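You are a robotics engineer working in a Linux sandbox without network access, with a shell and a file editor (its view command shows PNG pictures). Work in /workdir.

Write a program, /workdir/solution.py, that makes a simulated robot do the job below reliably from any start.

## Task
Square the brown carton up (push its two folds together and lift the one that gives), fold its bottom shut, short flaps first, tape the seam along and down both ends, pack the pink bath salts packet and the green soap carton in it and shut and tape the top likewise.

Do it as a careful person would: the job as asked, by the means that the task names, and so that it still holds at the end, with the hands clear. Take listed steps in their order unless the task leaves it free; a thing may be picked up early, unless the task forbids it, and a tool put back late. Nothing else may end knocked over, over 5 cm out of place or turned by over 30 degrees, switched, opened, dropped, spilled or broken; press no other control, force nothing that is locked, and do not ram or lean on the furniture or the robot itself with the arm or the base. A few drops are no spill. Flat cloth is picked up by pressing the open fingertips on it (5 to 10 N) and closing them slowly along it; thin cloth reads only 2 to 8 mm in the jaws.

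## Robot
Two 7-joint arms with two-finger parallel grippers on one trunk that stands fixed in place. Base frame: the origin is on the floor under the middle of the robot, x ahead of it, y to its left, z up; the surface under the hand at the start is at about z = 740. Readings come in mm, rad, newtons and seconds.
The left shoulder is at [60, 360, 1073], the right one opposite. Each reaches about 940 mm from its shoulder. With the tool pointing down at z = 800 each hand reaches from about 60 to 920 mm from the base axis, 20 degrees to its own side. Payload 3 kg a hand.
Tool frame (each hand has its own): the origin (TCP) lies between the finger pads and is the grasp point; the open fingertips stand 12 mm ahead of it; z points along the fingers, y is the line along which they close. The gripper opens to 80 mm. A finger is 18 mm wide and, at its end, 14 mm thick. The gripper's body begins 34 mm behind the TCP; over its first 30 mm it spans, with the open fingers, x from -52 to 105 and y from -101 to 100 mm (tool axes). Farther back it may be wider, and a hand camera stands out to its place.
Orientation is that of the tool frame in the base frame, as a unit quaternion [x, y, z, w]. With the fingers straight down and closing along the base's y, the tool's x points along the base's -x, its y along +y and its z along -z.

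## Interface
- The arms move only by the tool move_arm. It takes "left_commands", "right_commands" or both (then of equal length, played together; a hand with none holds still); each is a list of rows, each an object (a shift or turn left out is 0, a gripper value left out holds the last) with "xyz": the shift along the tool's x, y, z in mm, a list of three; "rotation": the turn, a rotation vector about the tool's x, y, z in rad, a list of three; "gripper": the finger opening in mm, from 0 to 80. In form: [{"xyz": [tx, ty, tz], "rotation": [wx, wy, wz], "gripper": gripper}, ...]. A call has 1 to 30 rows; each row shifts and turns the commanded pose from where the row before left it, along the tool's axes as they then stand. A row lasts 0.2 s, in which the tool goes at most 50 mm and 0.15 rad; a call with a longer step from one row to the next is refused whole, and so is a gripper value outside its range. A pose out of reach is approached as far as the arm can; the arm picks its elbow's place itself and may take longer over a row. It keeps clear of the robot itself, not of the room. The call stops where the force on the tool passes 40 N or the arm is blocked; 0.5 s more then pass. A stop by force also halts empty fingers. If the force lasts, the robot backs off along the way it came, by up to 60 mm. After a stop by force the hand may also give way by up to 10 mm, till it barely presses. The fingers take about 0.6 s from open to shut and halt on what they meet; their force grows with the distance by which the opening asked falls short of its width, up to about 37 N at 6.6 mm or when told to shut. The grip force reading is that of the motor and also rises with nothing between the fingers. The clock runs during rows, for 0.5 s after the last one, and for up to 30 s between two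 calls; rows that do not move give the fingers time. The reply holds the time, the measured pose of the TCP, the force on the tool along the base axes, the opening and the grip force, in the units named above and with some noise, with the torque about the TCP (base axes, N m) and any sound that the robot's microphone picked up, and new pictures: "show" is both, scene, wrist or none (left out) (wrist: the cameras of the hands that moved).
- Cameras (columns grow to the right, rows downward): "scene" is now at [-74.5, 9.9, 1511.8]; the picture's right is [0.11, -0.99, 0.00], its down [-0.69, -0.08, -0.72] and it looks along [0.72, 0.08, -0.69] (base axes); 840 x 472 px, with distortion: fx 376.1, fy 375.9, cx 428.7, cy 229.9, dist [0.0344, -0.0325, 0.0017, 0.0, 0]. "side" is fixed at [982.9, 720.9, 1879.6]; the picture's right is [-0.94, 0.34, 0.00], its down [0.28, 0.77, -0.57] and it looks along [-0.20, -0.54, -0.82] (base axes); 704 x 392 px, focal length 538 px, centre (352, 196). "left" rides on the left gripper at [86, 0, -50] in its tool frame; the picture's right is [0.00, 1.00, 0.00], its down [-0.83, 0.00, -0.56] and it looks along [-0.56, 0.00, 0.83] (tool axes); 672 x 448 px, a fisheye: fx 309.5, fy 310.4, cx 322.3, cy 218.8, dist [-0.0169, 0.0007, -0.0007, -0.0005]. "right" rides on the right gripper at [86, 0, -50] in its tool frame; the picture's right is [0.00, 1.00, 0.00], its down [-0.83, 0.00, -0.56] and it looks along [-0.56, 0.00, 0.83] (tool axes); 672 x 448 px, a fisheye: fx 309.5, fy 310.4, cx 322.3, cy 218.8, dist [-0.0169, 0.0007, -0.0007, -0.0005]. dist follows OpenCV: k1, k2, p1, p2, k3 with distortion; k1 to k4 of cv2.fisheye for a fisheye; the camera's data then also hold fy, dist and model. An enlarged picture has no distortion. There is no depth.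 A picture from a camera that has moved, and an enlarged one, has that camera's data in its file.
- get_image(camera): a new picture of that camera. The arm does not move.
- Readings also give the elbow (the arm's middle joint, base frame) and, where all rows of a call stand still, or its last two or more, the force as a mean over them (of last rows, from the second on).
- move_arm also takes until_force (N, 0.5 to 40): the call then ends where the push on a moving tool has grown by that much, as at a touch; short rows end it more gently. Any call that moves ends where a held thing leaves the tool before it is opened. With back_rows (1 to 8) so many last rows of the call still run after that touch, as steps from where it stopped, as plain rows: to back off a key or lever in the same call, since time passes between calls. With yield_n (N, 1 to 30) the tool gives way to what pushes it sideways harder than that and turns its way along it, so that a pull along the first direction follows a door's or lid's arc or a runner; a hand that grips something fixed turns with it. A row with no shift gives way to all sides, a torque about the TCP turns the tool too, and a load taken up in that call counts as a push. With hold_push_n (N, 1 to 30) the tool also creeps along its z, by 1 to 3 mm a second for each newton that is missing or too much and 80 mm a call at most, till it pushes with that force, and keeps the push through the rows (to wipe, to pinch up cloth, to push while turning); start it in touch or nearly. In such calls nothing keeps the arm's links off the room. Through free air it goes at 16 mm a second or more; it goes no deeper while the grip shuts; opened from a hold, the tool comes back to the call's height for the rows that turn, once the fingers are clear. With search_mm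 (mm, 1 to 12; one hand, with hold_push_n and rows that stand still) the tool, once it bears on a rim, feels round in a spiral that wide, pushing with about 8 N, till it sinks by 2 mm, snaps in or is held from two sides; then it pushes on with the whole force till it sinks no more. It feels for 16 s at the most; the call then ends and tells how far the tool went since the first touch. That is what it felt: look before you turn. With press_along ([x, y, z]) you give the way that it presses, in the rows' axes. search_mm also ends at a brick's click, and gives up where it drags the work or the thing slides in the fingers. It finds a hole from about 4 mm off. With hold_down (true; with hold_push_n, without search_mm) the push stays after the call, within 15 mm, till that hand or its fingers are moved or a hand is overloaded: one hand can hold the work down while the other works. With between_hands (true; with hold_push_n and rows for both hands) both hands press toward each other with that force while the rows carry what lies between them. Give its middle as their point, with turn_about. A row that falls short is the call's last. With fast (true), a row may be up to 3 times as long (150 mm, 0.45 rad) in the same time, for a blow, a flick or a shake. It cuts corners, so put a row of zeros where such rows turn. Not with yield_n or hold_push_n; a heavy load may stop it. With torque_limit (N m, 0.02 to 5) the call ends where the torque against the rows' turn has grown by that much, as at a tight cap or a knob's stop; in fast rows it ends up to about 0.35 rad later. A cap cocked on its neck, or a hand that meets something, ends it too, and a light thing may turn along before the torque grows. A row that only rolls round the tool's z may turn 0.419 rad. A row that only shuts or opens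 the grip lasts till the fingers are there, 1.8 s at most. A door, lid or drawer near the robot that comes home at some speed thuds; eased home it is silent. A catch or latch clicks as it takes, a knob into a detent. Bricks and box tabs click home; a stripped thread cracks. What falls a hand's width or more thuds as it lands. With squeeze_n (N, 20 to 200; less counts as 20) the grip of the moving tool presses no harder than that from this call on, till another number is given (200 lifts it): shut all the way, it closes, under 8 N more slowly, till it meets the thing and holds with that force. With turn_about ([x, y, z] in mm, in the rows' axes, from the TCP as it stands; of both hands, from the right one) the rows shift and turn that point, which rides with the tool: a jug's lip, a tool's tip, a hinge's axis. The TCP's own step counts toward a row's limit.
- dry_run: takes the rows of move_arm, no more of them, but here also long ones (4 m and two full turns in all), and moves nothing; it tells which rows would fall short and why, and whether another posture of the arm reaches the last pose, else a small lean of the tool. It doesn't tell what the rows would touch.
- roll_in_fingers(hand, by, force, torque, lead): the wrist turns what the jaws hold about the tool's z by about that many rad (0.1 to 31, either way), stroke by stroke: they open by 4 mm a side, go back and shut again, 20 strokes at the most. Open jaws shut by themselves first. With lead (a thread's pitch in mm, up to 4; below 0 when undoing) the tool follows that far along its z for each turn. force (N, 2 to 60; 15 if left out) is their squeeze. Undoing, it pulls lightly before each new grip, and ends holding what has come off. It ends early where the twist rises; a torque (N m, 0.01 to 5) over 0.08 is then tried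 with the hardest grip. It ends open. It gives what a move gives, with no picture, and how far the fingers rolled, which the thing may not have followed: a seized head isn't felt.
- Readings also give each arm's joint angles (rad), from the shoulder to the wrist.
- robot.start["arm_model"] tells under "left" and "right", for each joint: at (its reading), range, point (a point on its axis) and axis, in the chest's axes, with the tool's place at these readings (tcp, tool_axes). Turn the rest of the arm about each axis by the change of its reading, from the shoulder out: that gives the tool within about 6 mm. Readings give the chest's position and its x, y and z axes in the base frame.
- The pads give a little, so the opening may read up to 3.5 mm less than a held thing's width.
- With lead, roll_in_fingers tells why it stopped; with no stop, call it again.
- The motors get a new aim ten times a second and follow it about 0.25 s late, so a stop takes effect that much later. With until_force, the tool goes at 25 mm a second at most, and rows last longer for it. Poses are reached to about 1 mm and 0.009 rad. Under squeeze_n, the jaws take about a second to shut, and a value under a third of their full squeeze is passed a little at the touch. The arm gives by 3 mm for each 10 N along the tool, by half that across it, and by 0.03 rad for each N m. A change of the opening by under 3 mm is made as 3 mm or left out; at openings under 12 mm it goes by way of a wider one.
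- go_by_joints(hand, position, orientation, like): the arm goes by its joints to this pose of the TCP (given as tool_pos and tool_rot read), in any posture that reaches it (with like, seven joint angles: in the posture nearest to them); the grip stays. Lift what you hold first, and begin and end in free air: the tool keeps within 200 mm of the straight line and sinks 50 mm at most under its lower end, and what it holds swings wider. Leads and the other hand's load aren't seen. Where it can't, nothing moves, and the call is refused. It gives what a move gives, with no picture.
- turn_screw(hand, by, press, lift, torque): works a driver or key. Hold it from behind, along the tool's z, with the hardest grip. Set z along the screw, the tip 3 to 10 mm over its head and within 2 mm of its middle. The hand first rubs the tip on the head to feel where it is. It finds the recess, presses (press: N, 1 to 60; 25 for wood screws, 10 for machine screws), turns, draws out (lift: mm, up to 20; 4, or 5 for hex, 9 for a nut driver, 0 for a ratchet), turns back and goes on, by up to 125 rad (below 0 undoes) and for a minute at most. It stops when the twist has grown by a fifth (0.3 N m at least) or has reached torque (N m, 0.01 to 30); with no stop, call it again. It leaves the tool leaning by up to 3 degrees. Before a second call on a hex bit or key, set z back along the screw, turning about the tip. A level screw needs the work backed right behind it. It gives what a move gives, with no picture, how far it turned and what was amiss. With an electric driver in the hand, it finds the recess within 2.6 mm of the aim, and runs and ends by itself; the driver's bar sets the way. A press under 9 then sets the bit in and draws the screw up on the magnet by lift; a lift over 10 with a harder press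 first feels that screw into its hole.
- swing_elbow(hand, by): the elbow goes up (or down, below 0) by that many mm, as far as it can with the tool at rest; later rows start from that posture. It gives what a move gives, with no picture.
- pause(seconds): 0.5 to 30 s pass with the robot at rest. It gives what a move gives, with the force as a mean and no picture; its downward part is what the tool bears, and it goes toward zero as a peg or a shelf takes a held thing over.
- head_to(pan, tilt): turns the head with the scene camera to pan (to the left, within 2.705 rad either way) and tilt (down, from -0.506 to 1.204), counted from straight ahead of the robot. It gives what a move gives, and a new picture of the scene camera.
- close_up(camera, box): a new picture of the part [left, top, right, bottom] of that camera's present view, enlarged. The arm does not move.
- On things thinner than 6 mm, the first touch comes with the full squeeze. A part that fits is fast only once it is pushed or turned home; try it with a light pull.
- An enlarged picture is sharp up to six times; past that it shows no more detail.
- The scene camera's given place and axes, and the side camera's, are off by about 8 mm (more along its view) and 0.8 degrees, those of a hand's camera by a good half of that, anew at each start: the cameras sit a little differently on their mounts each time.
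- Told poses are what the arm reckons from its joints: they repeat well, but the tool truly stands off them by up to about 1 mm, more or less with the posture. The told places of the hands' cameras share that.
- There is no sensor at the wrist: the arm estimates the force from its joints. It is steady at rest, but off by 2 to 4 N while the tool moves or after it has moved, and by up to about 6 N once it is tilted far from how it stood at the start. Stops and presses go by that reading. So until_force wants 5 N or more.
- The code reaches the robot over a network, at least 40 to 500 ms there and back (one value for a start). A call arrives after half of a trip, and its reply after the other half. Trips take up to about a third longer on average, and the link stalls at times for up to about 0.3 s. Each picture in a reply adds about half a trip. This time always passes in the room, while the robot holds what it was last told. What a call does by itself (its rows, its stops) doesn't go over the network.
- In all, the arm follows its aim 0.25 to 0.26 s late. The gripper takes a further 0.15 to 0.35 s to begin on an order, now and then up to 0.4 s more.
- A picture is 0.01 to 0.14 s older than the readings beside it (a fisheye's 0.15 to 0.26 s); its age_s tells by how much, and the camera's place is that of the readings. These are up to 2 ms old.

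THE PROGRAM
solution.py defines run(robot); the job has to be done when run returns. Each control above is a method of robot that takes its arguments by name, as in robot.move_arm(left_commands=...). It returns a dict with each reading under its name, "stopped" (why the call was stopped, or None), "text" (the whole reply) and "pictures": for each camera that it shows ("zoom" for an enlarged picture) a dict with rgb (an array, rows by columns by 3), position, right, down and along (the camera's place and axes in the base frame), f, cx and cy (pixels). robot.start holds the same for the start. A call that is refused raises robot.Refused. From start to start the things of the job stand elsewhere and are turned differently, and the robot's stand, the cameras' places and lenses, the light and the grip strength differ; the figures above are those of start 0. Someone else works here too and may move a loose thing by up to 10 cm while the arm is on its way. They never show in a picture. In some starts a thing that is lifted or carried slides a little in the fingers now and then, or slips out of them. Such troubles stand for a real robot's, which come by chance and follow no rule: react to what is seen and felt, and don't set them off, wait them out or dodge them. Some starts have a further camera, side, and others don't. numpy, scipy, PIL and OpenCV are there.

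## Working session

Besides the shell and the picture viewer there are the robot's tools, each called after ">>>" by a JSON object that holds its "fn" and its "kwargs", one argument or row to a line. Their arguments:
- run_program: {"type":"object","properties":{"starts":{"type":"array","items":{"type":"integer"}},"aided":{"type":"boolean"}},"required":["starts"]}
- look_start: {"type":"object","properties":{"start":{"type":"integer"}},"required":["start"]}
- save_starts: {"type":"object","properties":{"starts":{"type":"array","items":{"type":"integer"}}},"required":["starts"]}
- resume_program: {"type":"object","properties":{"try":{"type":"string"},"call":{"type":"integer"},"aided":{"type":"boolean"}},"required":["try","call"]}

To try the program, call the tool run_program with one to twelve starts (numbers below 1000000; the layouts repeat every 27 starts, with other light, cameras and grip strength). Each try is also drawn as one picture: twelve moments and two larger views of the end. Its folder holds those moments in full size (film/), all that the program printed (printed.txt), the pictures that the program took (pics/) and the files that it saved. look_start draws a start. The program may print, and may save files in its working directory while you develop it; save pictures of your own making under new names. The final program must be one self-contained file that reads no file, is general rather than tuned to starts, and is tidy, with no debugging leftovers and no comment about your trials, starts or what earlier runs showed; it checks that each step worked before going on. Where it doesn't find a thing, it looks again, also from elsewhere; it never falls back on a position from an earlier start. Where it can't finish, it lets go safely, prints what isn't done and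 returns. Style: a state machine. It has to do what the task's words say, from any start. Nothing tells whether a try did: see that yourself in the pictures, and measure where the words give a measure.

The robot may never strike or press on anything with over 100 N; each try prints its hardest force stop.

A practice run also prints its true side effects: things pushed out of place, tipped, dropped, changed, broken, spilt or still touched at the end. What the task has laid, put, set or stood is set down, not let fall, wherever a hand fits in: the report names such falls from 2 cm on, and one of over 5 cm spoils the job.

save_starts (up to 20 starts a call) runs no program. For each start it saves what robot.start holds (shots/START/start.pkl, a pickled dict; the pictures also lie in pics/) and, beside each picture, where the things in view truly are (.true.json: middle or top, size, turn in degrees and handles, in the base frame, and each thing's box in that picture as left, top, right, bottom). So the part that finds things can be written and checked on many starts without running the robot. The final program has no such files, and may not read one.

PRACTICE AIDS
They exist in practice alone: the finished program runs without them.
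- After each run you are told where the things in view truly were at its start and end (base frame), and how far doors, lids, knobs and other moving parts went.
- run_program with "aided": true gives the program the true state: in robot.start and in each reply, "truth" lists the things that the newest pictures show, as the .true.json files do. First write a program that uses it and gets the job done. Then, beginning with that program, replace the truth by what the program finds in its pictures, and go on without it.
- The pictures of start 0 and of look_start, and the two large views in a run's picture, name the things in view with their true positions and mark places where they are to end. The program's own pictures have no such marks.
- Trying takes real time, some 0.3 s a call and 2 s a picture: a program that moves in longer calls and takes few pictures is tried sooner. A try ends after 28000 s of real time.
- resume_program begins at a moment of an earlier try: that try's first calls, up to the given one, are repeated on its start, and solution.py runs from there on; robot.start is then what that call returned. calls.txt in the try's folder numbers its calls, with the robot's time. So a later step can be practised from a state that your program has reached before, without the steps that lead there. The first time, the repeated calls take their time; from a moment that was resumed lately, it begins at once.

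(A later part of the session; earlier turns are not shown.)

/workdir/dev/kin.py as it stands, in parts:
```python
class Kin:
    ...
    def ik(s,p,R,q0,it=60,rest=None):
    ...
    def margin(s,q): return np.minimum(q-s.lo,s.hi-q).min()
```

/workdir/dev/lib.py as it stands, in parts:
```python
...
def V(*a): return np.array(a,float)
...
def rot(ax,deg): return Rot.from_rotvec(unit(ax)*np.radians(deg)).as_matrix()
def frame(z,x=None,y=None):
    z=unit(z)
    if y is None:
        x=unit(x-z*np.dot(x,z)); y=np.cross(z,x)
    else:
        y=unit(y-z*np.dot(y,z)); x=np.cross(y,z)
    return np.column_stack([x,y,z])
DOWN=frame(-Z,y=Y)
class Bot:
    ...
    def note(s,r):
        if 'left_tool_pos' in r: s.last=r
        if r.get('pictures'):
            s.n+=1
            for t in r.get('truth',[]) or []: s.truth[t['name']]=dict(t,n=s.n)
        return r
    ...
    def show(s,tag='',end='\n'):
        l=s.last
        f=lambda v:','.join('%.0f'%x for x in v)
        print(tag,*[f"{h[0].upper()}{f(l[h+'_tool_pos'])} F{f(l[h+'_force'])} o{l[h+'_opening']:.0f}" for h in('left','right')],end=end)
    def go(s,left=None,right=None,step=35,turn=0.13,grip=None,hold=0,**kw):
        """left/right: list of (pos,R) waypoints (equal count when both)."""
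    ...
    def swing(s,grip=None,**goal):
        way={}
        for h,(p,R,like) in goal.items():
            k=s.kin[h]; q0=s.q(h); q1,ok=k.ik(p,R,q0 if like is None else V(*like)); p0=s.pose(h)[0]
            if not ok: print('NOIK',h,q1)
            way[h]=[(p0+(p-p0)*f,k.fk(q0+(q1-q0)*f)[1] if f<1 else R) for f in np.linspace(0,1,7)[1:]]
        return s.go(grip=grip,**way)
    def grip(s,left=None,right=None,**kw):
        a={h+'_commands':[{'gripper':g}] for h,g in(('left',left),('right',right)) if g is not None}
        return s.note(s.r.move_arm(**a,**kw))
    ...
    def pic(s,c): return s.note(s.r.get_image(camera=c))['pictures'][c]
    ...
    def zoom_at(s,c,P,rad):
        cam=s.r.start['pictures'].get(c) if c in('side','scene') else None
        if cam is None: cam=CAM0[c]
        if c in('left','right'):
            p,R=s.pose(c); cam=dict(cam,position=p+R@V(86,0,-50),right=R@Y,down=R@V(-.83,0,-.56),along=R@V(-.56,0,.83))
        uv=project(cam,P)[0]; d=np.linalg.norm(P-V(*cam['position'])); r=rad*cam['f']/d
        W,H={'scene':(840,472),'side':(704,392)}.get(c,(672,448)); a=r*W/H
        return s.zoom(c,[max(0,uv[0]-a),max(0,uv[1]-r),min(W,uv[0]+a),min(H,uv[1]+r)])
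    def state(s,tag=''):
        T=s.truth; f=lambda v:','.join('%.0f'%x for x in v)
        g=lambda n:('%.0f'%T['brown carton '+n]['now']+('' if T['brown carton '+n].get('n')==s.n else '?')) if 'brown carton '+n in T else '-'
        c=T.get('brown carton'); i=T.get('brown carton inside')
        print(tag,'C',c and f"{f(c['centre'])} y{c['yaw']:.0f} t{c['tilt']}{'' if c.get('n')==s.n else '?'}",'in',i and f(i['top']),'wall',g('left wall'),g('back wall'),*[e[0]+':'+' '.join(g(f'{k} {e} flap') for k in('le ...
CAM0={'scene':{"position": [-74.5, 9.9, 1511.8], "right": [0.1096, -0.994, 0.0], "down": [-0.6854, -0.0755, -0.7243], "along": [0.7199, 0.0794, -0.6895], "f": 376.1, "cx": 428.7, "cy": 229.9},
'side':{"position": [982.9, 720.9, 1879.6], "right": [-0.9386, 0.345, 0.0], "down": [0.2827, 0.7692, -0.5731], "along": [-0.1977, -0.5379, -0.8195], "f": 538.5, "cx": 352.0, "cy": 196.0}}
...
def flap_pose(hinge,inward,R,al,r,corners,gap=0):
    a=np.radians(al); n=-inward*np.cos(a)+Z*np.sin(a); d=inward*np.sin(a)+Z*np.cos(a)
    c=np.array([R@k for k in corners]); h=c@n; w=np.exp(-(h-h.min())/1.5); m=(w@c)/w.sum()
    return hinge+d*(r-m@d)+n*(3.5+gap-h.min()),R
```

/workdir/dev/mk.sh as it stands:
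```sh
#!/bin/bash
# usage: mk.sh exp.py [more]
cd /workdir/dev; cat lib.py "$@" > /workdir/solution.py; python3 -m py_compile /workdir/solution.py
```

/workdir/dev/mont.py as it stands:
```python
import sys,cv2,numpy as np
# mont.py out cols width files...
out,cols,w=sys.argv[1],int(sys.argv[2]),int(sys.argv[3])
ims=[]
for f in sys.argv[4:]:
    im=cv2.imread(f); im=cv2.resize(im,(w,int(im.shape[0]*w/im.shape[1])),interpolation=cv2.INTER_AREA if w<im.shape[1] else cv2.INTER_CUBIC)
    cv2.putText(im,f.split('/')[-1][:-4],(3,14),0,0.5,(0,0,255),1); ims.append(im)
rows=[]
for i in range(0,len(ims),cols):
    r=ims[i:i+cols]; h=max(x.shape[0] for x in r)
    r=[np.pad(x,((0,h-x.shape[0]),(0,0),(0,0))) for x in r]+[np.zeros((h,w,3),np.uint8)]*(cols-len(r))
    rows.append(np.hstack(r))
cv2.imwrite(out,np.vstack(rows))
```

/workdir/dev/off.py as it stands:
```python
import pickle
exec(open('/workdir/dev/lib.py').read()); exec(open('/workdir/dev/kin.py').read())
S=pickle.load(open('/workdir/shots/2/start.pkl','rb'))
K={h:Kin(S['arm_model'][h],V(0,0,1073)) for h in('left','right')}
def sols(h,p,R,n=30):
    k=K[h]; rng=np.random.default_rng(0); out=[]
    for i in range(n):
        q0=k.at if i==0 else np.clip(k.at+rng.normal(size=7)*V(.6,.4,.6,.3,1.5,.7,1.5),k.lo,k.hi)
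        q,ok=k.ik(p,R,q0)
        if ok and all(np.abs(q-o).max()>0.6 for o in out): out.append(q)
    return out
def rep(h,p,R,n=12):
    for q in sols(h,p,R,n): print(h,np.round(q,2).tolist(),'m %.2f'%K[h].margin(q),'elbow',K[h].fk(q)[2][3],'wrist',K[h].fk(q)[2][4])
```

View /tmp/m.png

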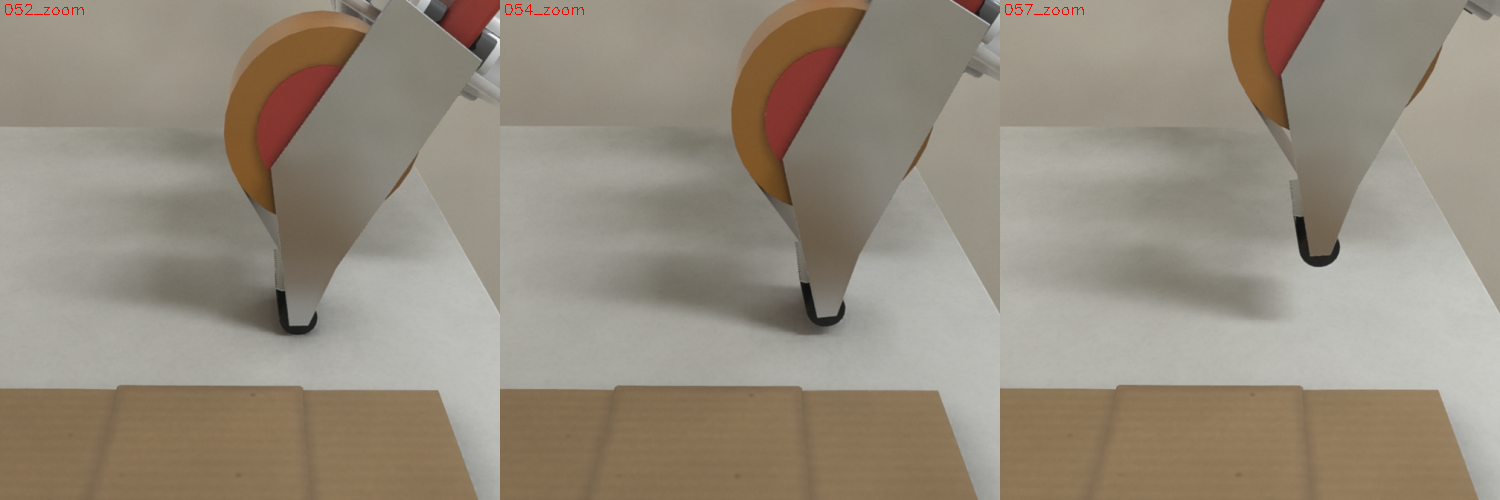

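```bash
cd /workdir && cat > dev/e11.py <<'EOF'
def run(robot):
    b=Bot(robot); b.note(robot.pause(seconds=0.5))
    ROL=V(-181,-34.5,-3)
    def pose(c,e):
        a=np.radians(e); gx=X*np.cos(a)-Z*np.sin(a); R=frame(Y,x=-gx)
        return c-R@ROL,R
    c=V(810,-145,762)
    b.go(left=(V(720,150,900),None))
    def st(k,c):
        b.show(k,''); print(b.last['right_wrist_torque'],b.last['right_opening'],[l for l in b.last['text'].split('\n') if (':' not in l[:24] or 'sound' in l) and 'allow' not in l][:3]); b.zoom_at('left',c+V(30,0,20),90)
    b.go(right=pose(c+Z*40,60),step=20)
    b.go(right=pose(c-Z*4,60),hold=3,step=5); st('press',c)
    for i in range(1,4):
        b.go(right=pose(c-Z*4-X*40*i,60),step=10,hold=3); st(i,c-X*40*i)
    c=c-X*120
    b.go(right=pose(c+Z*15,60),hold=3,step=8); st('up',c)
    b.go(right=pose(c+Z*50,60),hold=3,step=8); st('up',c)
    print(list(b.truth)[-3:])
EOF
dev/mk.sh kin.py e11.py
```

```text
(no output)
```

>>> {"fn": "resume_program", "kwargs": {
  "try": "020_start2",
  "call": 43,
  "aided": true
}}

```text
start 2: the program ran to its end; ended at 95 s after 15 calls; force stops 0; side effects: tape gun is still touched; picture: runs/021_start2/film.png
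truly, at the start (base frame, mm): brown carton middle [705.0, -175.0, 742.0], turned -90.0 degrees; pink bath salts packet middle [881.0, 32.0, 761.0], turned -58.0 degrees; brown carton inside top [660.0, -175.0, 818.0], turned -90.0 degrees; green soap carton middle [578.0, 64.0, 756.0], turned 20.0 degrees; brown carton back bottom flap middle [616.0, -325.0, 751.0], turned to 0.0 degrees (shut 90.0, open 0.0); brown carton right bottom flap middle [620.0, -355.0, 744.0], turned to -0.0 degrees (shut 90.0, open 0.0); brown carton back wall middle [705.0, -325.0, 751.0], turned to 178.0 degrees (shut 90.0, open 0.0); brown carton front bottom flap middle [616.0, -175.0, 742.0], turned to 0.0 degrees (shut 90.0, open 0.0); brown carton back top flap middle [794.0, -325.0, 751.0], turned to 0.0 degrees (shut 90.0, open 0.0); brown carton left bottom flap middle [620.0, -145.0, 748.0], turned to 0.0 degrees (shut 90.0, open 0.0); brown carton left wall middle [705.0, -145.0, 748.0], turned to 2.0 degrees (shut 90.0, open 0.0); brown carton front top flap middle [794.0, -175.0, 742.0], turned to 0.0 degrees (shut 90.0, open 0.0); brown carton left top flap middle [790.0, -145.0, 748.0], turned to 0.0 degrees (shut 90.0, open 0.0); red tape gun middle [744.0, -586.0, 769.0], turned 10.0 degrees
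truly, at the end (base frame, mm): brown carton middle [705.0, -175.0, 742.0], turned -90.0 degrees; pink bath salts packet middle [881.0, 32.0, 761.0], turned -58.0 degrees; brown carton inside top [660.0, -175.0, 818.0], turned -90.0 degrees; green soap carton middle [578.0, 64.0, 756.0], turned 20.0 degrees; red tape gun middle [663.0, -145.0, 961.0], turned 0.0 degrees; brown carton left bottom flap middle [620.0, -145.0, 748.0], turned to 0.0 degrees (shut 90.0, open 0.0); brown carton front bottom flap middle [616.0, -175.0, 742.0], turned to 0.0 degrees (shut 90.0, open 0.0); brown carton left wall middle [705.0, -145.0, 748.0], turned to 2.0 degrees (shut 90.0, open 0.0); brown carton left top flap middle [790.0, -145.0, 748.0], turned to 0.2 degrees (shut 90.0, open 0.0); brown carton front top flap middle [794.0, -175.0, 742.0], turned to 0.1 degrees (shut 90.0, open 0.0); brown carton back bottom flap middle [616.0, -325.0, 751.0], turned to 0.0 degrees (shut 90.0, open 0.0); brown carton back wall middle [705.0, -325.0, 751.0], turned to 178.0 degrees (shut 90.0, open 0.0); brown carton right bottom flap middle [620.0, -355.0, 744.0], turned to -0.0 degrees (shut 90.0, open 0.0); brown carton back top flap middle [794.0, -325.0, 751.0], turned to 0.0 degrees (shut 90.0, open 0.0)
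truly, parts that move: brown carton back bottom flap turns from 90 (shut) to 0 (open) degrees: 0 at the start, 0 to 0 on the way, 0 at the end; brown carton right bottom flap turns from 90 (shut) to 0 (open) degrees: -0 at the start, -0 to -0 on the way, -0 at the end; brown carton back wall turns from 90 (shut) to 0 (open) degrees: 178 at the start, 178 to 178 on the way, 178 at the end; brown carton front bottom flap turns from 90 (shut) to 0 (open) degrees: 0 at the start, 0 to 0 on the way, 0 at the end; brown carton back top flap turns from 90 (shut) to 0 (open) degrees: 0 at the start, 0 to 0 on the way, 0 at the end; brown carton left bottom flap turns from 90 (shut) to 0 (open) degrees: 0 at the start, 0 to 0 on the way, 0 at the end; brown carton left wall turns from 90 (shut) to 0 (open) degrees: 2 at the start, 2 to 2 on the way, 2 at the end; brown carton front top flap turns from 90 (shut) to 0 (open) degrees: 0 at the start, 0 to 0.1 on the way, 0.1 at the end
press L720,150,901 F-0,-1,-1 o80 R749,-141,934 F0,-3,7 o22[-0.15, -0.17, 0.33] 21.8 []
1 L720,150,901 F-0,-1,-1 o80 R710,-142,933 F3,-4,11 o22[-0.15, -0.7, 0.51] 21.8 []
2 L720,150,901 F-0,-1,-1 o80 R670,-142,934 F2,-3,12 o22[-0.01, -0.91, 0.28] 21.8 []
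3 L720,150,901 F-1,-0,-1 o80 R629,-142,934 F2,-4,15 o22[-0.27, -1.07, 0.31] 21.8 []
up L720,150,901 F-0,-1,-1 o80 R630,-143,946 F-1,-3,0 o22[0.0, 0.07, 0.11] 21.8 []
up L720,150,901 F-1,-1,-1 o80 R630,-142,986 F-0,-6,-0 o22[0.07, 0.1, 0.08] 21.8 []
['brown carton back top flap', 'brown carton right bottom flap', 'carton leaflet']
```

```bash
cd /workdir && python3 dev/mont.py /tmp/m.png 3 500 $(ls runs/021_start2/pics/*zoom.png | tail -6)
```

```text
(no output)
```

View /tmp/m.png

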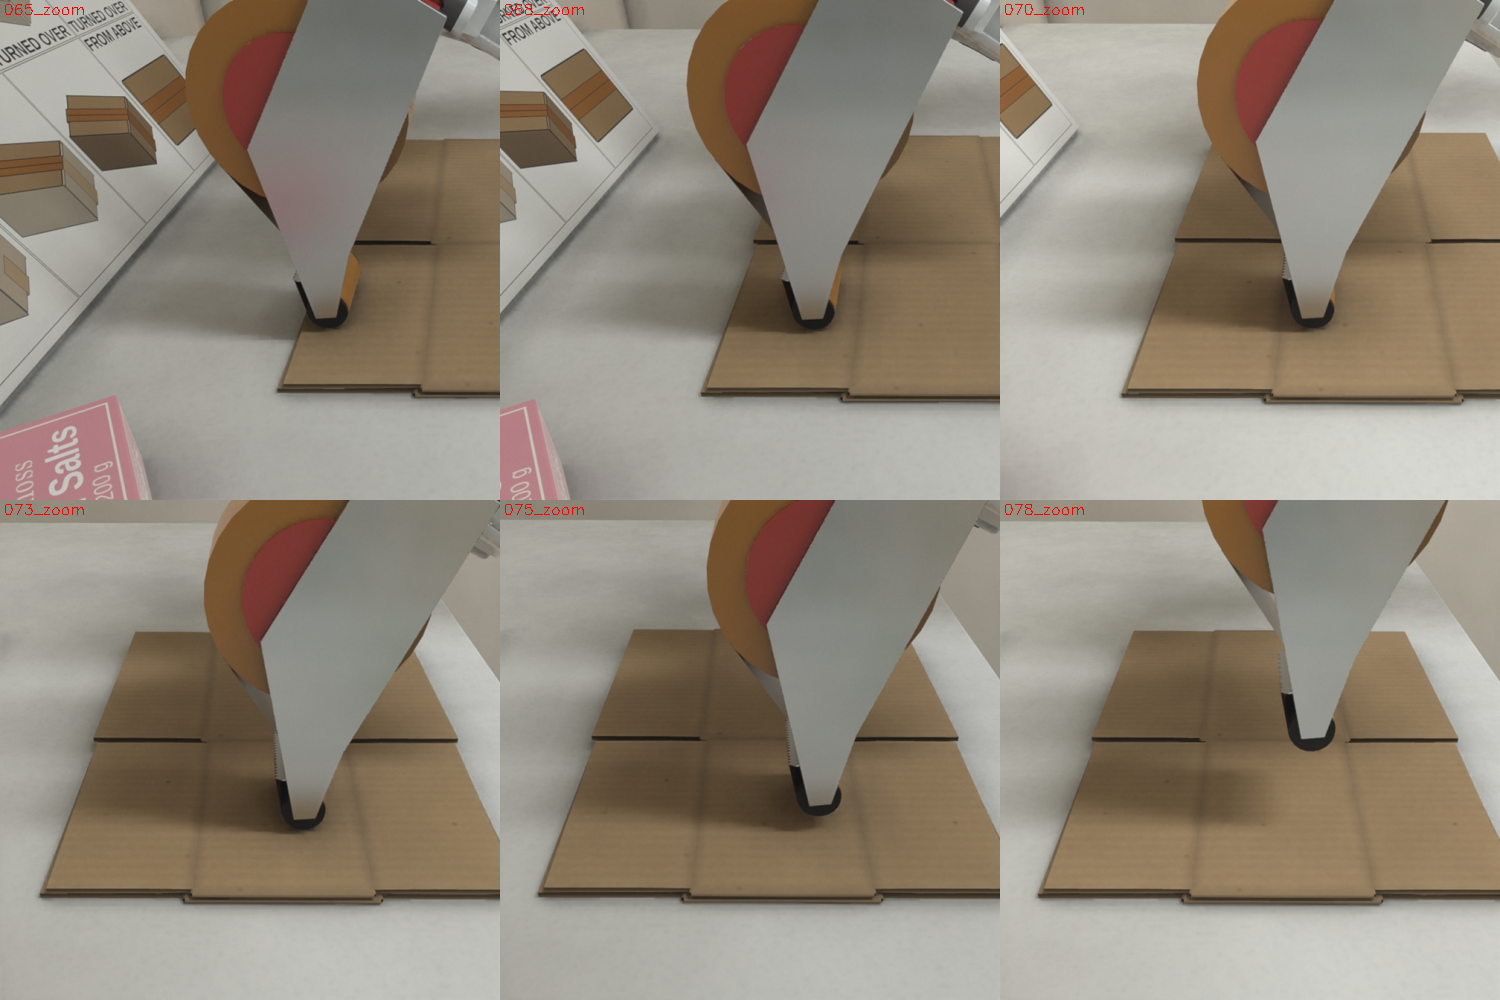

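```bash
cd /workdir
cat > /tmp/t1.py <<'EOF'
exec(open('/workdir/dev/off.py').read())
def gun_pose(c,d,e,phi,side):
    t=np.cross(Z,d); a=np.radians(e); gx=-t*np.cos(a)-Z*np.sin(a); gz=-d; gy=np.cross(gz,gx)
    f=np.radians(phi); z=-gz*np.cos(f)+gx*np.sin(f); R=frame(z,x=gx*side)
    return c-(181*gx-34.5*gy),R
def path(C,top,psi,phi,side):
    d=rot(Z,psi)@X; t=np.cross(Z,d); C=V(C[0],C[1],top)
    return [gun_pose(C+t*s+Z*z,d,e,phi,side) for s,z,e in((-150,-40,95),(-120,-50,95),(-120,12,90),(0,12,80),(60,12,60),(120,12,30),(120,-50,30),(120,-50,60))]
def best(h,P,n=10):
    k=K[h]; out=(-1,None)
    for q in sols(h,*P[0],n):
        m=k.margin(q); q0=q
        for p,R in P[1:]:
            q,ok=k.ik(p,R,q,it=30); m=min(m,k.margin(q)) if ok else -1
            if m<0: break
        if m>out[0]: out=(m,q0)
    return out
for C in ((560,-150),(720,-150)):
  for psi in (0,25,45,65,90):
    for phi,side in((0,-1),(15,-1),(30,1)):
        r=[best('right',path(C,top,psi,phi,side),6) for top in(916,848)]
        print(C,psi,phi,side,['%.2f'%m for m,q in r],r[1][1])
EOF
time python3 /tmp/t1.py
python3 - <<'EOF'
import json
for s in range(27):
    T={}
    for c in('scene','side','left','right'):
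        try:
            d=json.load(open(f'/workdir/shots/{s}/pics/000_{c}.true.json'))
            for t in (d if isinstance(d,list) else d.get('things',d)): T[t['name']]=t
        except Exception as e: pass
    f=lambda n:(('%4d %4d %4d'%(*T[n]['centre'][:2],T[n]['yaw'])) if n in T else '   -    -    -')
    print('%2d'%s,*[f(n)+' |' for n in('brown carton','pink bath salts packet','green soap carton','red tape gun','carton leaflet')])
EOF
```

```text
(560, -150) 0 0 -1 ['-1.00', '-1.00'] None
(560, -150) 0 15 -1 ['-1.00', '-1.00'] None
(560, -150) 0 30 1 ['0.38', '-1.00'] None
(560, -150) 25 0 -1 ['-1.00', '-1.00'] None
(560, -150) 25 15 -1 ['0.02', '-1.00'] None
(560, -150) 25 30 1 ['-1.00', '0.30'] [-1.4  1.   1.3  2.2 -2.5  0.1  1.4]
(560, -150) 45 0 -1 ['-1.00', '-1.00'] None
(560, -150) 45 15 -1 ['0.02', '-1.00'] None
(560, -150) 45 30 1 ['0.18', '0.11'] [-0.9  0.9  0.9  1.7 -2.4 -0.5  1.4]
(560, -150) 65 0 -1 ['-1.00', '-1.00'] None
(560, -150) 65 15 -1 ['-1.00', '-1.00'] None
(560, -150) 65 30 1 ['-1.00', '-1.00'] None
(560, -150) 90 0 -1 ['-1.00', '-1.00'] None
(560, -150) 90 15 -1 ['-1.00', '-1.00'] None
(560, -150) 90 30 1 ['-1.00', '-1.00'] None
(720, -150) 0 0 -1 ['-1.00', '-1.00'] None
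(720, -150) 0 15 -1 ['-1.00', '-1.00'] None
(720, -150) 0 30 1 ['0.42', '0.39'] [-1.3  1.   1.4  2.1 -2.4  0.6  1.7]
(720, -150) 25 0 -1 ['-1.00', '-1.00'] None
(720, -150) 25 15 -1 ['-1.00', '-1.00'] None
(720, -150) 25 30 1 ['0.11', '0.29'] [-0.7  0.9  0.7  1.5 -2.2 -0.3  1.5]
(720, -150) 45 0 -1 ['-1.00', '-1.00'] None
(720, -150) 45 15 -1 ['-1.00', '-1.00'] None
(720, -150) 45 30 1 ['0.03', '-1.00'] None
(720, -150) 65 0 -1 ['0.40', '0.42'] [-0.2  1.1  0.2  1.1  1.6  1.1  1.1]
(720, -150) 65 15 -1 ['0.16', '0.15'] [-0.1  1.   0.1  1.   1.4  1.1  1.3]
(720, -150) 65 30 1 ['-1.00', '-1.00'] None
(720, -150) 90 0 -1 ['-1.00', '-1.00'] None
(720, -150) 90 15 -1 ['-1.00', '-1.00'] None
(720, -150) 90 30 1 ['-1.00', '-1.00'] None
 0  662   -4  -84 |  844  250 -119 |  839  110   48 |    -    -    - |    -    -    - |
 1  629 -193  -80 |  625   48   55 |  518  118   81 |  671 -532   36 |  951 -102  -78 |
 2  705 -175  -90 |  881   32  -58 |  578   64   20 |  744 -586   10 |    -    -    - |
 3  704  -72  -82 |  759  188  134 |  636  114 -140 |  736 -423    6 |    -    -    - |
 4    -    -    - |  612  196 -114 |  752  138  -98 |  794 -436   10 |    -    -    - |
 5  706 -223 -108 |  749  -30  -90 |  677  101  141 |    -    -    - |    -    -    - |
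 6  605 -125  -90 |  731  152  136 |  546  199 -108 |    -    -    - |    -    -    - |
 7  719 -186  -97 |  777   55 -148 |  614   80  -21 |  687 -602   31 |    -    -    - |
 8  724 -241  -86 |  848   39  -83 |  637   42  -55 |  767 -630   26 |    -    -    - |
 9  732 -274  -80 |  787   87   42 |  630  -27   11 |    -    -    - |    -    -    - |
10  712 -150  -74 |  691   49   -5 |  669  196   24 |  798 -484   -1 |    -    -    - |
11  711  -24  -85 |  782  308  -78 |  766  163 -149 |  747 -393    8 |    -    -    - |
12  646 -177  -96 |  607   53  -90 |  588  208 -168 |  775 -534   16 |    -    -    - |
13  706 -154 -117 |  747  141 -121 |  862   55   90 |    -    -    - |    -    -    - |
14  744 -117  -86 |  754   86  -32 |  587  136    9 |    -    -    - |    -    -    - |
15  682  -39  -98 |  600  187   -8 |  515   67 -102 |    -    -    - |    -    -    - |
16  642  -52  -75 |  797  136  127 |  593  172   41 |  753 -522   -6 |    -    -    - |
17    -    -    - |  705   87  105 |  552  119  -49 |    -    -    - |    -    -    - |
18  589 -203 -115 |  650   37  -58 |  549   26  -84 |  624 -537   14 |    -    -    - |
19  657  -44  -80 |  800  167   73 |  666  152 -123 |    -    -    - |    -    -    - |
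20  633 -106  -63 |  677  111 -134 |  556  143  163 |  645 -495   14 |    -    -    - |
21  697  -31  -86 |  852  167   -4 |  716  250 -151 |  789 -429   20 |    -    -    - |
22  634 -224  -87 |  833  138   56 |  715   94  107 |    -    -    - |    -    -    - |
23  707  -59  -84 |  591  343   -2 |  613  168  -48 |  722 -407    1 |    -    -    - |
24  652 -198  -76 |  656  150  -25 |  696   -9  -17 |  736 -569   25 |    -    -    - |
25  663 -218  -72 |  850   65 -155 |  602   -4  -22 |  741 -604  -17 |    -    -    - |
26  709 -189  -79 |  810  132  109 |  629   41  -71 |  707 -585    6 |    -    -    - |
real	0m4.338s
user	0m4.281s
sys	0m0.093s
```

```bash
cd /workdir && cat > /tmp/t1.py <<'EOF'
exec(open('/workdir/dev/off.py').read())
def gun_pose(c,d,e,phi,side):
    t=np.cross(Z,d); a=np.radians(e); gx=-t*np.cos(a)-Z*np.sin(a); gz=-d; gy=np.cross(gz,gx)
    f=np.radians(phi); z=-gz*np.cos(f)+gx*np.sin(f); R=frame(z,x=gx*side)
    return c-(181*gx-34.5*gy),R
def path(C,top,psi,phi,side):
    d=rot(Z,psi)@X; t=np.cross(Z,d); C=V(C[0],C[1],top)
    return [gun_pose(C+t*s+Z*z,d,e,phi,side) for s,z,e in((-135,-40,88),(-120,-50,88),(-120,12,85),(-60,12,80),(0,12,80),(60,12,70),(90,12,55),(120,12,38),(120,-50,38),(120,-50,60))]
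def best(h,P,n=10):
    k=K[h]; out=(-1,None,None)
    for q in sols(h,*P[4],n):
        m=k.margin(q); q0=q; j=None
        for seq in (P[3::-1],P[5:]):
          q=q0
          for p,R in seq:
            q,ok=k.ik(p,R,q,it=60); mm=k.margin(q) if ok else -1
            if mm<m: m=mm; j=np.argmin(np.minimum(q-k.lo,k.hi-q))+1
            if m<0: break
        if m>out[0]: out=(m,q0,j)
    return out
if __name__=='__main__':
 for phi,side in((0,-1),(15,-1),(30,1)):
  print('phi',phi,side)
  for psi in (0,20,40,55,70,90):
    s='%3d '%psi
    for C in ((540,-150),(600,-150),(660,-150),(720,-150),(600,0),(720,0),(600,-300),(720,-300)):
        r=[best('right',path(C,top,psi,phi,side),10) for top in(916,848)]
        m,q,j=min(r,key=lambda a:a[0])
        s+=('   --    ' if m<0 else ' %.2f%s%s  '%(m,'f' if q[4]<0 else 'n',j or '-'))
    print(s,flush=True)
EOF
time python3 /tmp/t1.py
```

```text
phi 0 -1
  0    --       --       --       --     0.24f5   0.19f5     --       --    
 20    --       --       --       --       --       --       --       --    
 40    --       --       --       --       --       --       --     0.11n5  
 55    --       --     0.11n5   0.22n5     --       --     0.02n4   0.33n4  
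 70    --     0.10n4   0.26n4   0.42n4   0.15n5   0.40n5     --     0.34n4  
 90    --     0.13n4   0.31n4     --     0.28n4     --     0.26n4     --    
phi 15 -1
  0    --       --       --       --     0.36f5   0.22f2     --     0.02n-  
 20    --       --       --       --       --       --       --       --    
 40    --       --       --       --       --     0.03f-     --       --    
 55    --       --       --       --       --       --       --     0.28n5  
 70    --     0.10n4   0.25n4   0.40n5     --     0.08n5     --     0.26n4  
 90    --     0.02n4   0.21n4     --     0.30n4     --     0.11n4     --    
phi 30 1
  0  0.15f-   0.09f-   0.02f7   0.07f7   0.03n6     --     0.11f1   0.03f-  
 20  0.16f7     --     0.02f-   0.34f-   0.02f7   0.36f-   0.22n2   0.36n2  
 40  0.18n2   0.31n2   0.03f6   0.12n5   0.47f7   0.32n6   0.03f6     --    
 55  0.10f6     --       --       --     0.11n5     --       --       --    
 70    --       --       --       --       --       --       --       --    
 90    --       --     0.06f6     --     0.03n7     --       --       --    
real	0m30.342s
user	0m30.476s
sys	0m0.039s
```

```bash
cd /workdir
cat >> dev/lib.py <<'EOF'
def pitched(d,pitch,up=1):
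    a=np.radians(pitch); z=d*np.cos(a)-Z*np.sin(a)
    return frame(z,x=(Z*np.cos(a)+d*np.sin(a))*up)
def boxpose(b):
    T=b.truth; g=lambda n:V(*T['brown carton'+n]['centre'])
    ex=rot(Z,T['brown carton']['yaw'])@X; c=g('')
    o=[n for n in(' back wall',' left wall',' right wall') if 'brown carton'+n in T]; o=max(o,key=lambda n:T['brown carton'+n]['n'])
    ew=np.cross(Z,ex); ew=ew*np.sign((g(o)-c)@ew)
    return c+ew*76.75,ex
def texts(b): return [l for l in b.last['text'].split('\n') if (':' not in l[:24] or 'sound' in l) and 'allow' not in l and 'Picture' not in l][:3]
EOF
cat > dev/e12.py <<'EOF'
def run(robot):
    b=Bot(robot); b.note(robot.pause(seconds=0.5))
    CAM0['scene']={a:v for a,v in b.pic('scene').items() if a!='rgb'}
    C=V(616,-199.5,916.5); ex=rot(Z,-89)@X; ew=np.cross(Z,ex)
    def st(k):
        b.show(k,''); b.zoom_at('scene',C,170); b.state()
    b.go(left=(b.pose('left')[0]+Z*100+Y*100,None),right=(b.pose('right')[0]+Z*100,None))
    # pinch near long flap
    p=C-ew*76.75+Z*62; R=frame(-Z,x=ex)
    b.swing(right=(p+Z*70,R,None),left=(V(550,200,1100),DOWN,None),grip={'right':50}); print(b.q('right'))
    b.go(right=(p,R),step=15); b.grip(right=0,squeeze_n=20); st('pinch')
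    C2=V(660,-200,916.5)
    way=[(C+(C2-C)*max(0,2*f-1)+rot(Z,70*f)@(p-C),rot(Z,70*f)@R) for f in np.linspace(0,1,9)[1:]]
    b.go(right=way,step=10,turn=0.08,hold=2); C=C2; st('yawed')
    b.grip(right=50,squeeze_n=200); b.go(right=(b.pose('right')[0]+Z*80,None)); st('free')
    c,ex=boxpose(b); C=V(c[0],c[1],920); d=np.cross(Z,ex); print(C,ex)
    corners=[V(-9,0,9),V(-6,0,12),V(6,0,12)]
    def P(al,gap=0,r=45):
        return {h:flap_pose(C-inw*75,inw,pitched(inw,30),al,r,corners,gap) for h,inw in(('left',-d),('right',d))}
    w=P(0,40); 
    b.swing(left=(w['left'][0]+Z*80,w['left'][1],[0.1,0.9,0.3,1.7,1.8,1.2,0.2]),right=(w['right'][0]+Z*80,w['right'][1],[-0.2,0.8,0,1.9,1.4,1.7,0.2]),grip={'left':40,'right':40})
    b.go(**w); b.go(**P(0,5),step=10); st('ready')
    for als in((15,30,45),(60,75,88),(93,)):
        w=[P(a) for a in als]; b.go(left=[x['left'] for x in w],right=[x['right'] for x in w],step=6,hold=2); st(als[-1])
    w=[P(a) for a in (70,50,30)]+[P(30,40)]; b.go(left=[x['left'] for x in w],right=[x['right'] for x in w],step=10,hold=2); st('back')
EOF
dev/mk.sh kin.py e12.py
```

```text
(no output)
```

>>> {"fn": "resume_program", "kwargs": {
  "try": "016_start2",
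  "call": 86,
  "aided": true
}}

```text
start 2: the program ran to its end; ended at 227 s after 25 calls; force stops 0; side effects: none; picture: runs/022_start2/film.png
truly, at the start (base frame, mm): brown carton middle [705.0, -175.0, 742.0], turned -90.0 degrees; pink bath salts packet middle [881.0, 32.0, 761.0], turned -58.0 degrees; brown carton inside top [660.0, -175.0, 818.0], turned -90.0 degrees; green soap carton middle [578.0, 64.0, 756.0], turned 20.0 degrees; brown carton back bottom flap middle [616.0, -325.0, 751.0], turned to 0.0 degrees (shut 90.0, open 0.0); brown carton right bottom flap middle [620.0, -355.0, 744.0], turned to -0.0 degrees (shut 90.0, open 0.0); brown carton back wall middle [705.0, -325.0, 751.0], turned to 178.0 degrees (shut 90.0, open 0.0); brown carton front bottom flap middle [616.0, -175.0, 742.0], turned to 0.0 degrees (shut 90.0, open 0.0); brown carton back top flap middle [794.0, -325.0, 751.0], turned to 0.0 degrees (shut 90.0, open 0.0); brown carton left bottom flap middle [620.0, -145.0, 748.0], turned to 0.0 degrees (shut 90.0, open 0.0); brown carton left wall middle [705.0, -145.0, 748.0], turned to 2.0 degrees (shut 90.0, open 0.0); brown carton front top flap middle [794.0, -175.0, 742.0], turned to 0.0 degrees (shut 90.0, open 0.0); brown carton left top flap middle [790.0, -145.0, 748.0], turned to 0.0 degrees (shut 90.0, open 0.0); red tape gun middle [744.0, -586.0, 769.0], turned 10.0 degrees
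truly, at the end (base frame, mm): brown carton middle [640.0, -262.0, 866.0], turned -19.0 degrees; pink bath salts packet middle [881.0, 32.0, 761.0], turned -58.0 degrees; brown carton inside top [665.0, -189.0, 911.0], turned -19.0 degrees; green soap carton middle [578.0, 64.0, 756.0], turned 20.0 degrees; brown carton back bottom flap middle [683.0, -144.0, 943.0], turned to 48.0 degrees (shut 90.0, open 0.0); brown carton front bottom flap middle [649.0, -235.0, 943.0], turned to 46.6 degrees (shut 90.0, open 0.0); brown carton back wall middle [692.0, -117.0, 866.0], turned to 91.3 degrees (shut 90.0, open 0.0); brown carton left bottom flap middle [601.0, -168.0, 915.0], turned to 87.7 degrees (shut 90.0, open 0.0); brown carton right bottom flap middle [732.0, -211.0, 915.0], turned to 87.8 degrees (shut 90.0, open 0.0); brown carton left wall middle [565.0, -155.0, 866.0], turned to 88.7 degrees (shut 90.0, open 0.0); brown carton right wall middle [768.0, -224.0, 866.0], turned to 88.7 degrees (shut 90.0, open 0.0); brown carton back top flap middle [692.0, -118.0, 778.0], turned to 2.1 degrees (shut 90.0, open 0.0); brown carton front top flap middle [640.0, -262.0, 778.0], turned to -0.2 degrees (shut 90.0, open 0.0); brown carton left top flap middle [565.0, -155.0, 782.0], turned to -0.0 degrees (shut 90.0, open 0.0); brown carton right top flap middle [768.0, -224.0, 782.0], turned to -0.0 degrees (shut 90.0, open 0.0); red tape gun middle [744.0, -586.0, 769.0], turned 10.0 degrees
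truly, parts that move: brown carton back bottom flap turns from 90 (shut) to 0 (open) degrees: 0 at the start, 0 to 88.8 on the way, 48 at the end; brown carton right bottom flap turns from 90 (shut) to 0 (open) degrees: -0 at the start, -0 to 151.9 on the way, 87.8 at the end; brown carton back wall turns from 90 (shut) to 0 (open) degrees: 178 at the start, 90.4 to 178 on the way, 91.3 at the end; brown carton front bottom flap turns from 90 (shut) to 0 (open) degrees: 0 at the start, 0 to 89.1 on the way, 46.6 at the end; brown carton back top flap turns from 90 (shut) to 0 (open) degrees: 0 at the start, -0.1 to 4.7 on the way, 2.1 at the end; brown carton left bottom flap turns from 90 (shut) to 0 (open) degrees: 0 at the start, 0 to 151.4 on the way, 87.7 at the end; brown carton left wall turns from 90 (shut) to 0 (open) degrees: 2 at the start, 2 to 89.6 on the way, 88.7 at the end; brown carton front top flap turns from 90 (shut) to 0 (open) degrees: 0 at the start, -2.1 to 1.1 on the way, -0.2 at the end
[ 0.2 -0.1  0.1  2.2  0.   1.  -1.3]
pinch L550,199,1100 F-1,-1,0 o80 R539,-201,978 F0,-2,-0 o3 C 539,-201,866 y-89 t90 in 615,-200,911 wall 89 91 b:85 86 0 0 t:-0 -0 1 0
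yawed L550,199,1100 F-1,-0,0 o80 R635,-273,979 F-2,-1,-0 o3 C 635,-272,867 y-19 t90 in 659,-200,911 wall 87 93 b:85 86 0 0 t:-0 -0 0 0
free L550,200,1100 F-1,0,0 o80 R635,-272,1059 F-3,-0,0 o50 C 635,-273,866 y-19 t90 in 659,-200,911 wall 87 93 b:85 86 0 0 t:-0 -0 0 0
[ 660.  -200.4  920. ] [ 0.9 -0.3  0. ]
ready L691,-110,966 F2,2,0 o40 R628,-292,966 F0,-5,2 o40 C 635,-273,866 y-19 t90 in 659,-200,911 wall 87 93 b:85 86 0 0 t:-0 -0 0 0
45 L680,-145,965 F4,10,1 o40 R643,-256,965 F-2,-14,3 o40 C 640,-268,867 y-19 t90 in 665,-196,911 wall 89 91 b:86 87 33 43 t:-0 -0 0 0
88 L668,-172,939 F2,-0,6 o40 R649,-229,941 F1,-6,10 o40 C 641,-260,866 y-19 t90 in 666,-187,911 wall 89 91 b:89 89 79 84 t:-0 -0 -2 5
93 L671,-168,934 F0,-1,5 o40 R649,-232,934 F2,-2,8 o40 C 640,-262,866 y-19 t90 in 665,-189,911 wall 89 91 b:90 90 89 89 t:-0 -0 -0 3
back L693,-105,985 F-0,0,-1 o40 R626,-296,984 F0,-4,0 o40 C 640,-262,866 y-19 t90 in 665,-189,911 wall 89 91 b:88 88 47 48 t:-0 -0 -0 2
```

```bash
cd /workdir && python3 dev/mont.py /tmp/m.png 3 500 $(ls runs/022_start2/pics/*zoom.png | tail -8)
```

```text
(no output)
```

View /tmp/m.png

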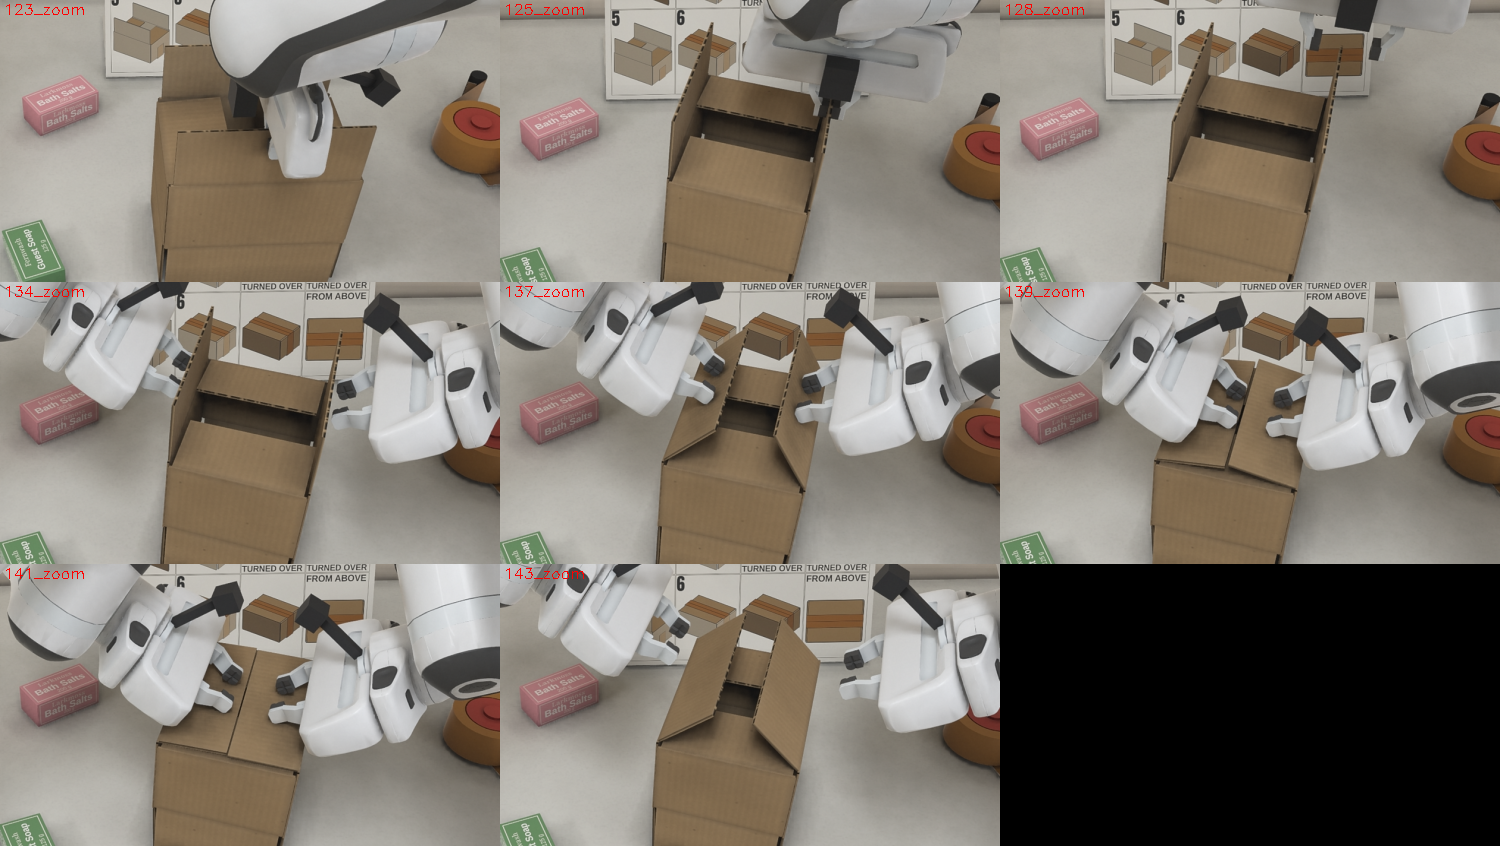

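```bash
cd /workdir && cat >> dev/lib.py <<'EOF'
ROL=V(-181,-34.5,-3)
def gunpose(c,t,e):
    a=np.radians(e); gx=-t*np.cos(a)-Z*np.sin(a); R=frame(np.cross(t,Z),x=-gx)
    return c-R@ROL,R
def getgun(b):
    t=b.truth['red tape gun']; G=V(*t['centre']); gx=rot(Z,t['yaw'])@X; gy=np.cross(Z,gx)
    p=G-40*gx-16.5*gy-Z*3; R=frame(-Z,x=-gx)
    b.swing(right=(p+Z*200,R,[0.2,0.3,0,1.9,0,0.9,0.2]),grip={'right':50})
    b.go(right=(p+Z*40,R)); b.go(right=(p,R),step=15,hold=2); b.grip(right=0)
    b.go(right=(p+Z*40,R),step=6); b.go(right=(p+Z*260,R),step=15)
EOF
cat > dev/e13.py <<'EOF'
def run(robot):
    b=Bot(robot); b.note(robot.pause(seconds=0.5))
    for k in('scene','side'): CAM0[k]={a:v for a,v in b.pic(k).items() if a!='rgb'}
    C=V(666,-189.5,923); t=-rot(Z,-19)@X; d=np.cross(t,Z)
    def st(k):
        b.show(k,''); print(b.last['right_wrist_torque'],texts(b),end=' '); b.zoom_at('scene',C-t*30,140); b.state()
    b.go(left=(b.pose('left')[0]+Z*70+d*30,None),right=(b.pose('right')[0]+Z*70-d*80,None))
    R=pitched(-t,52); k=R@V(-7,0,11)
    L=lambda s,z:(C+t*s+Z*z-k,R)
    b.swing(left=(*L(10,90),[0.3,0.2,0,2.2,0,1.6,0]),grip={'left':56}); print(b.q('left'))
    b.go(left=L(10,45)); b.go(left=L(10,-3),step=6,hold=3); st('hold')
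    getgun(b)
    G=lambda s,z,e:gunpose(C+t*s+Z*z,t,e)
    b.swing(right=(*gunpose(C-t*150+Z*40-d*100,t,90),[-0.2,1.0,0.2,1.2,1.6,1.1,0.8]))
    b.go(right=G(-150,40,90),step=15); b.go(right=G(-140,-50,90),step=15,hold=2); st('near'); print(b.q('right'),b.truth['red tape gun'])
    b.go(right=G(-115,-50,90),step=4,hold=3); st('press')
    b.go(right=G(-115,-20,90),step=4,hold=2); st('up')
    b.go(right=[G(-115,0,90),G(-113,7,90),G(-107,10,90)],step=4,hold=2); st('corner')
    b.go(right=G(-70,10,90),step=5,hold=2); st('top')
EOF
dev/mk.sh kin.py e13.py
```

```text
(no output)
```

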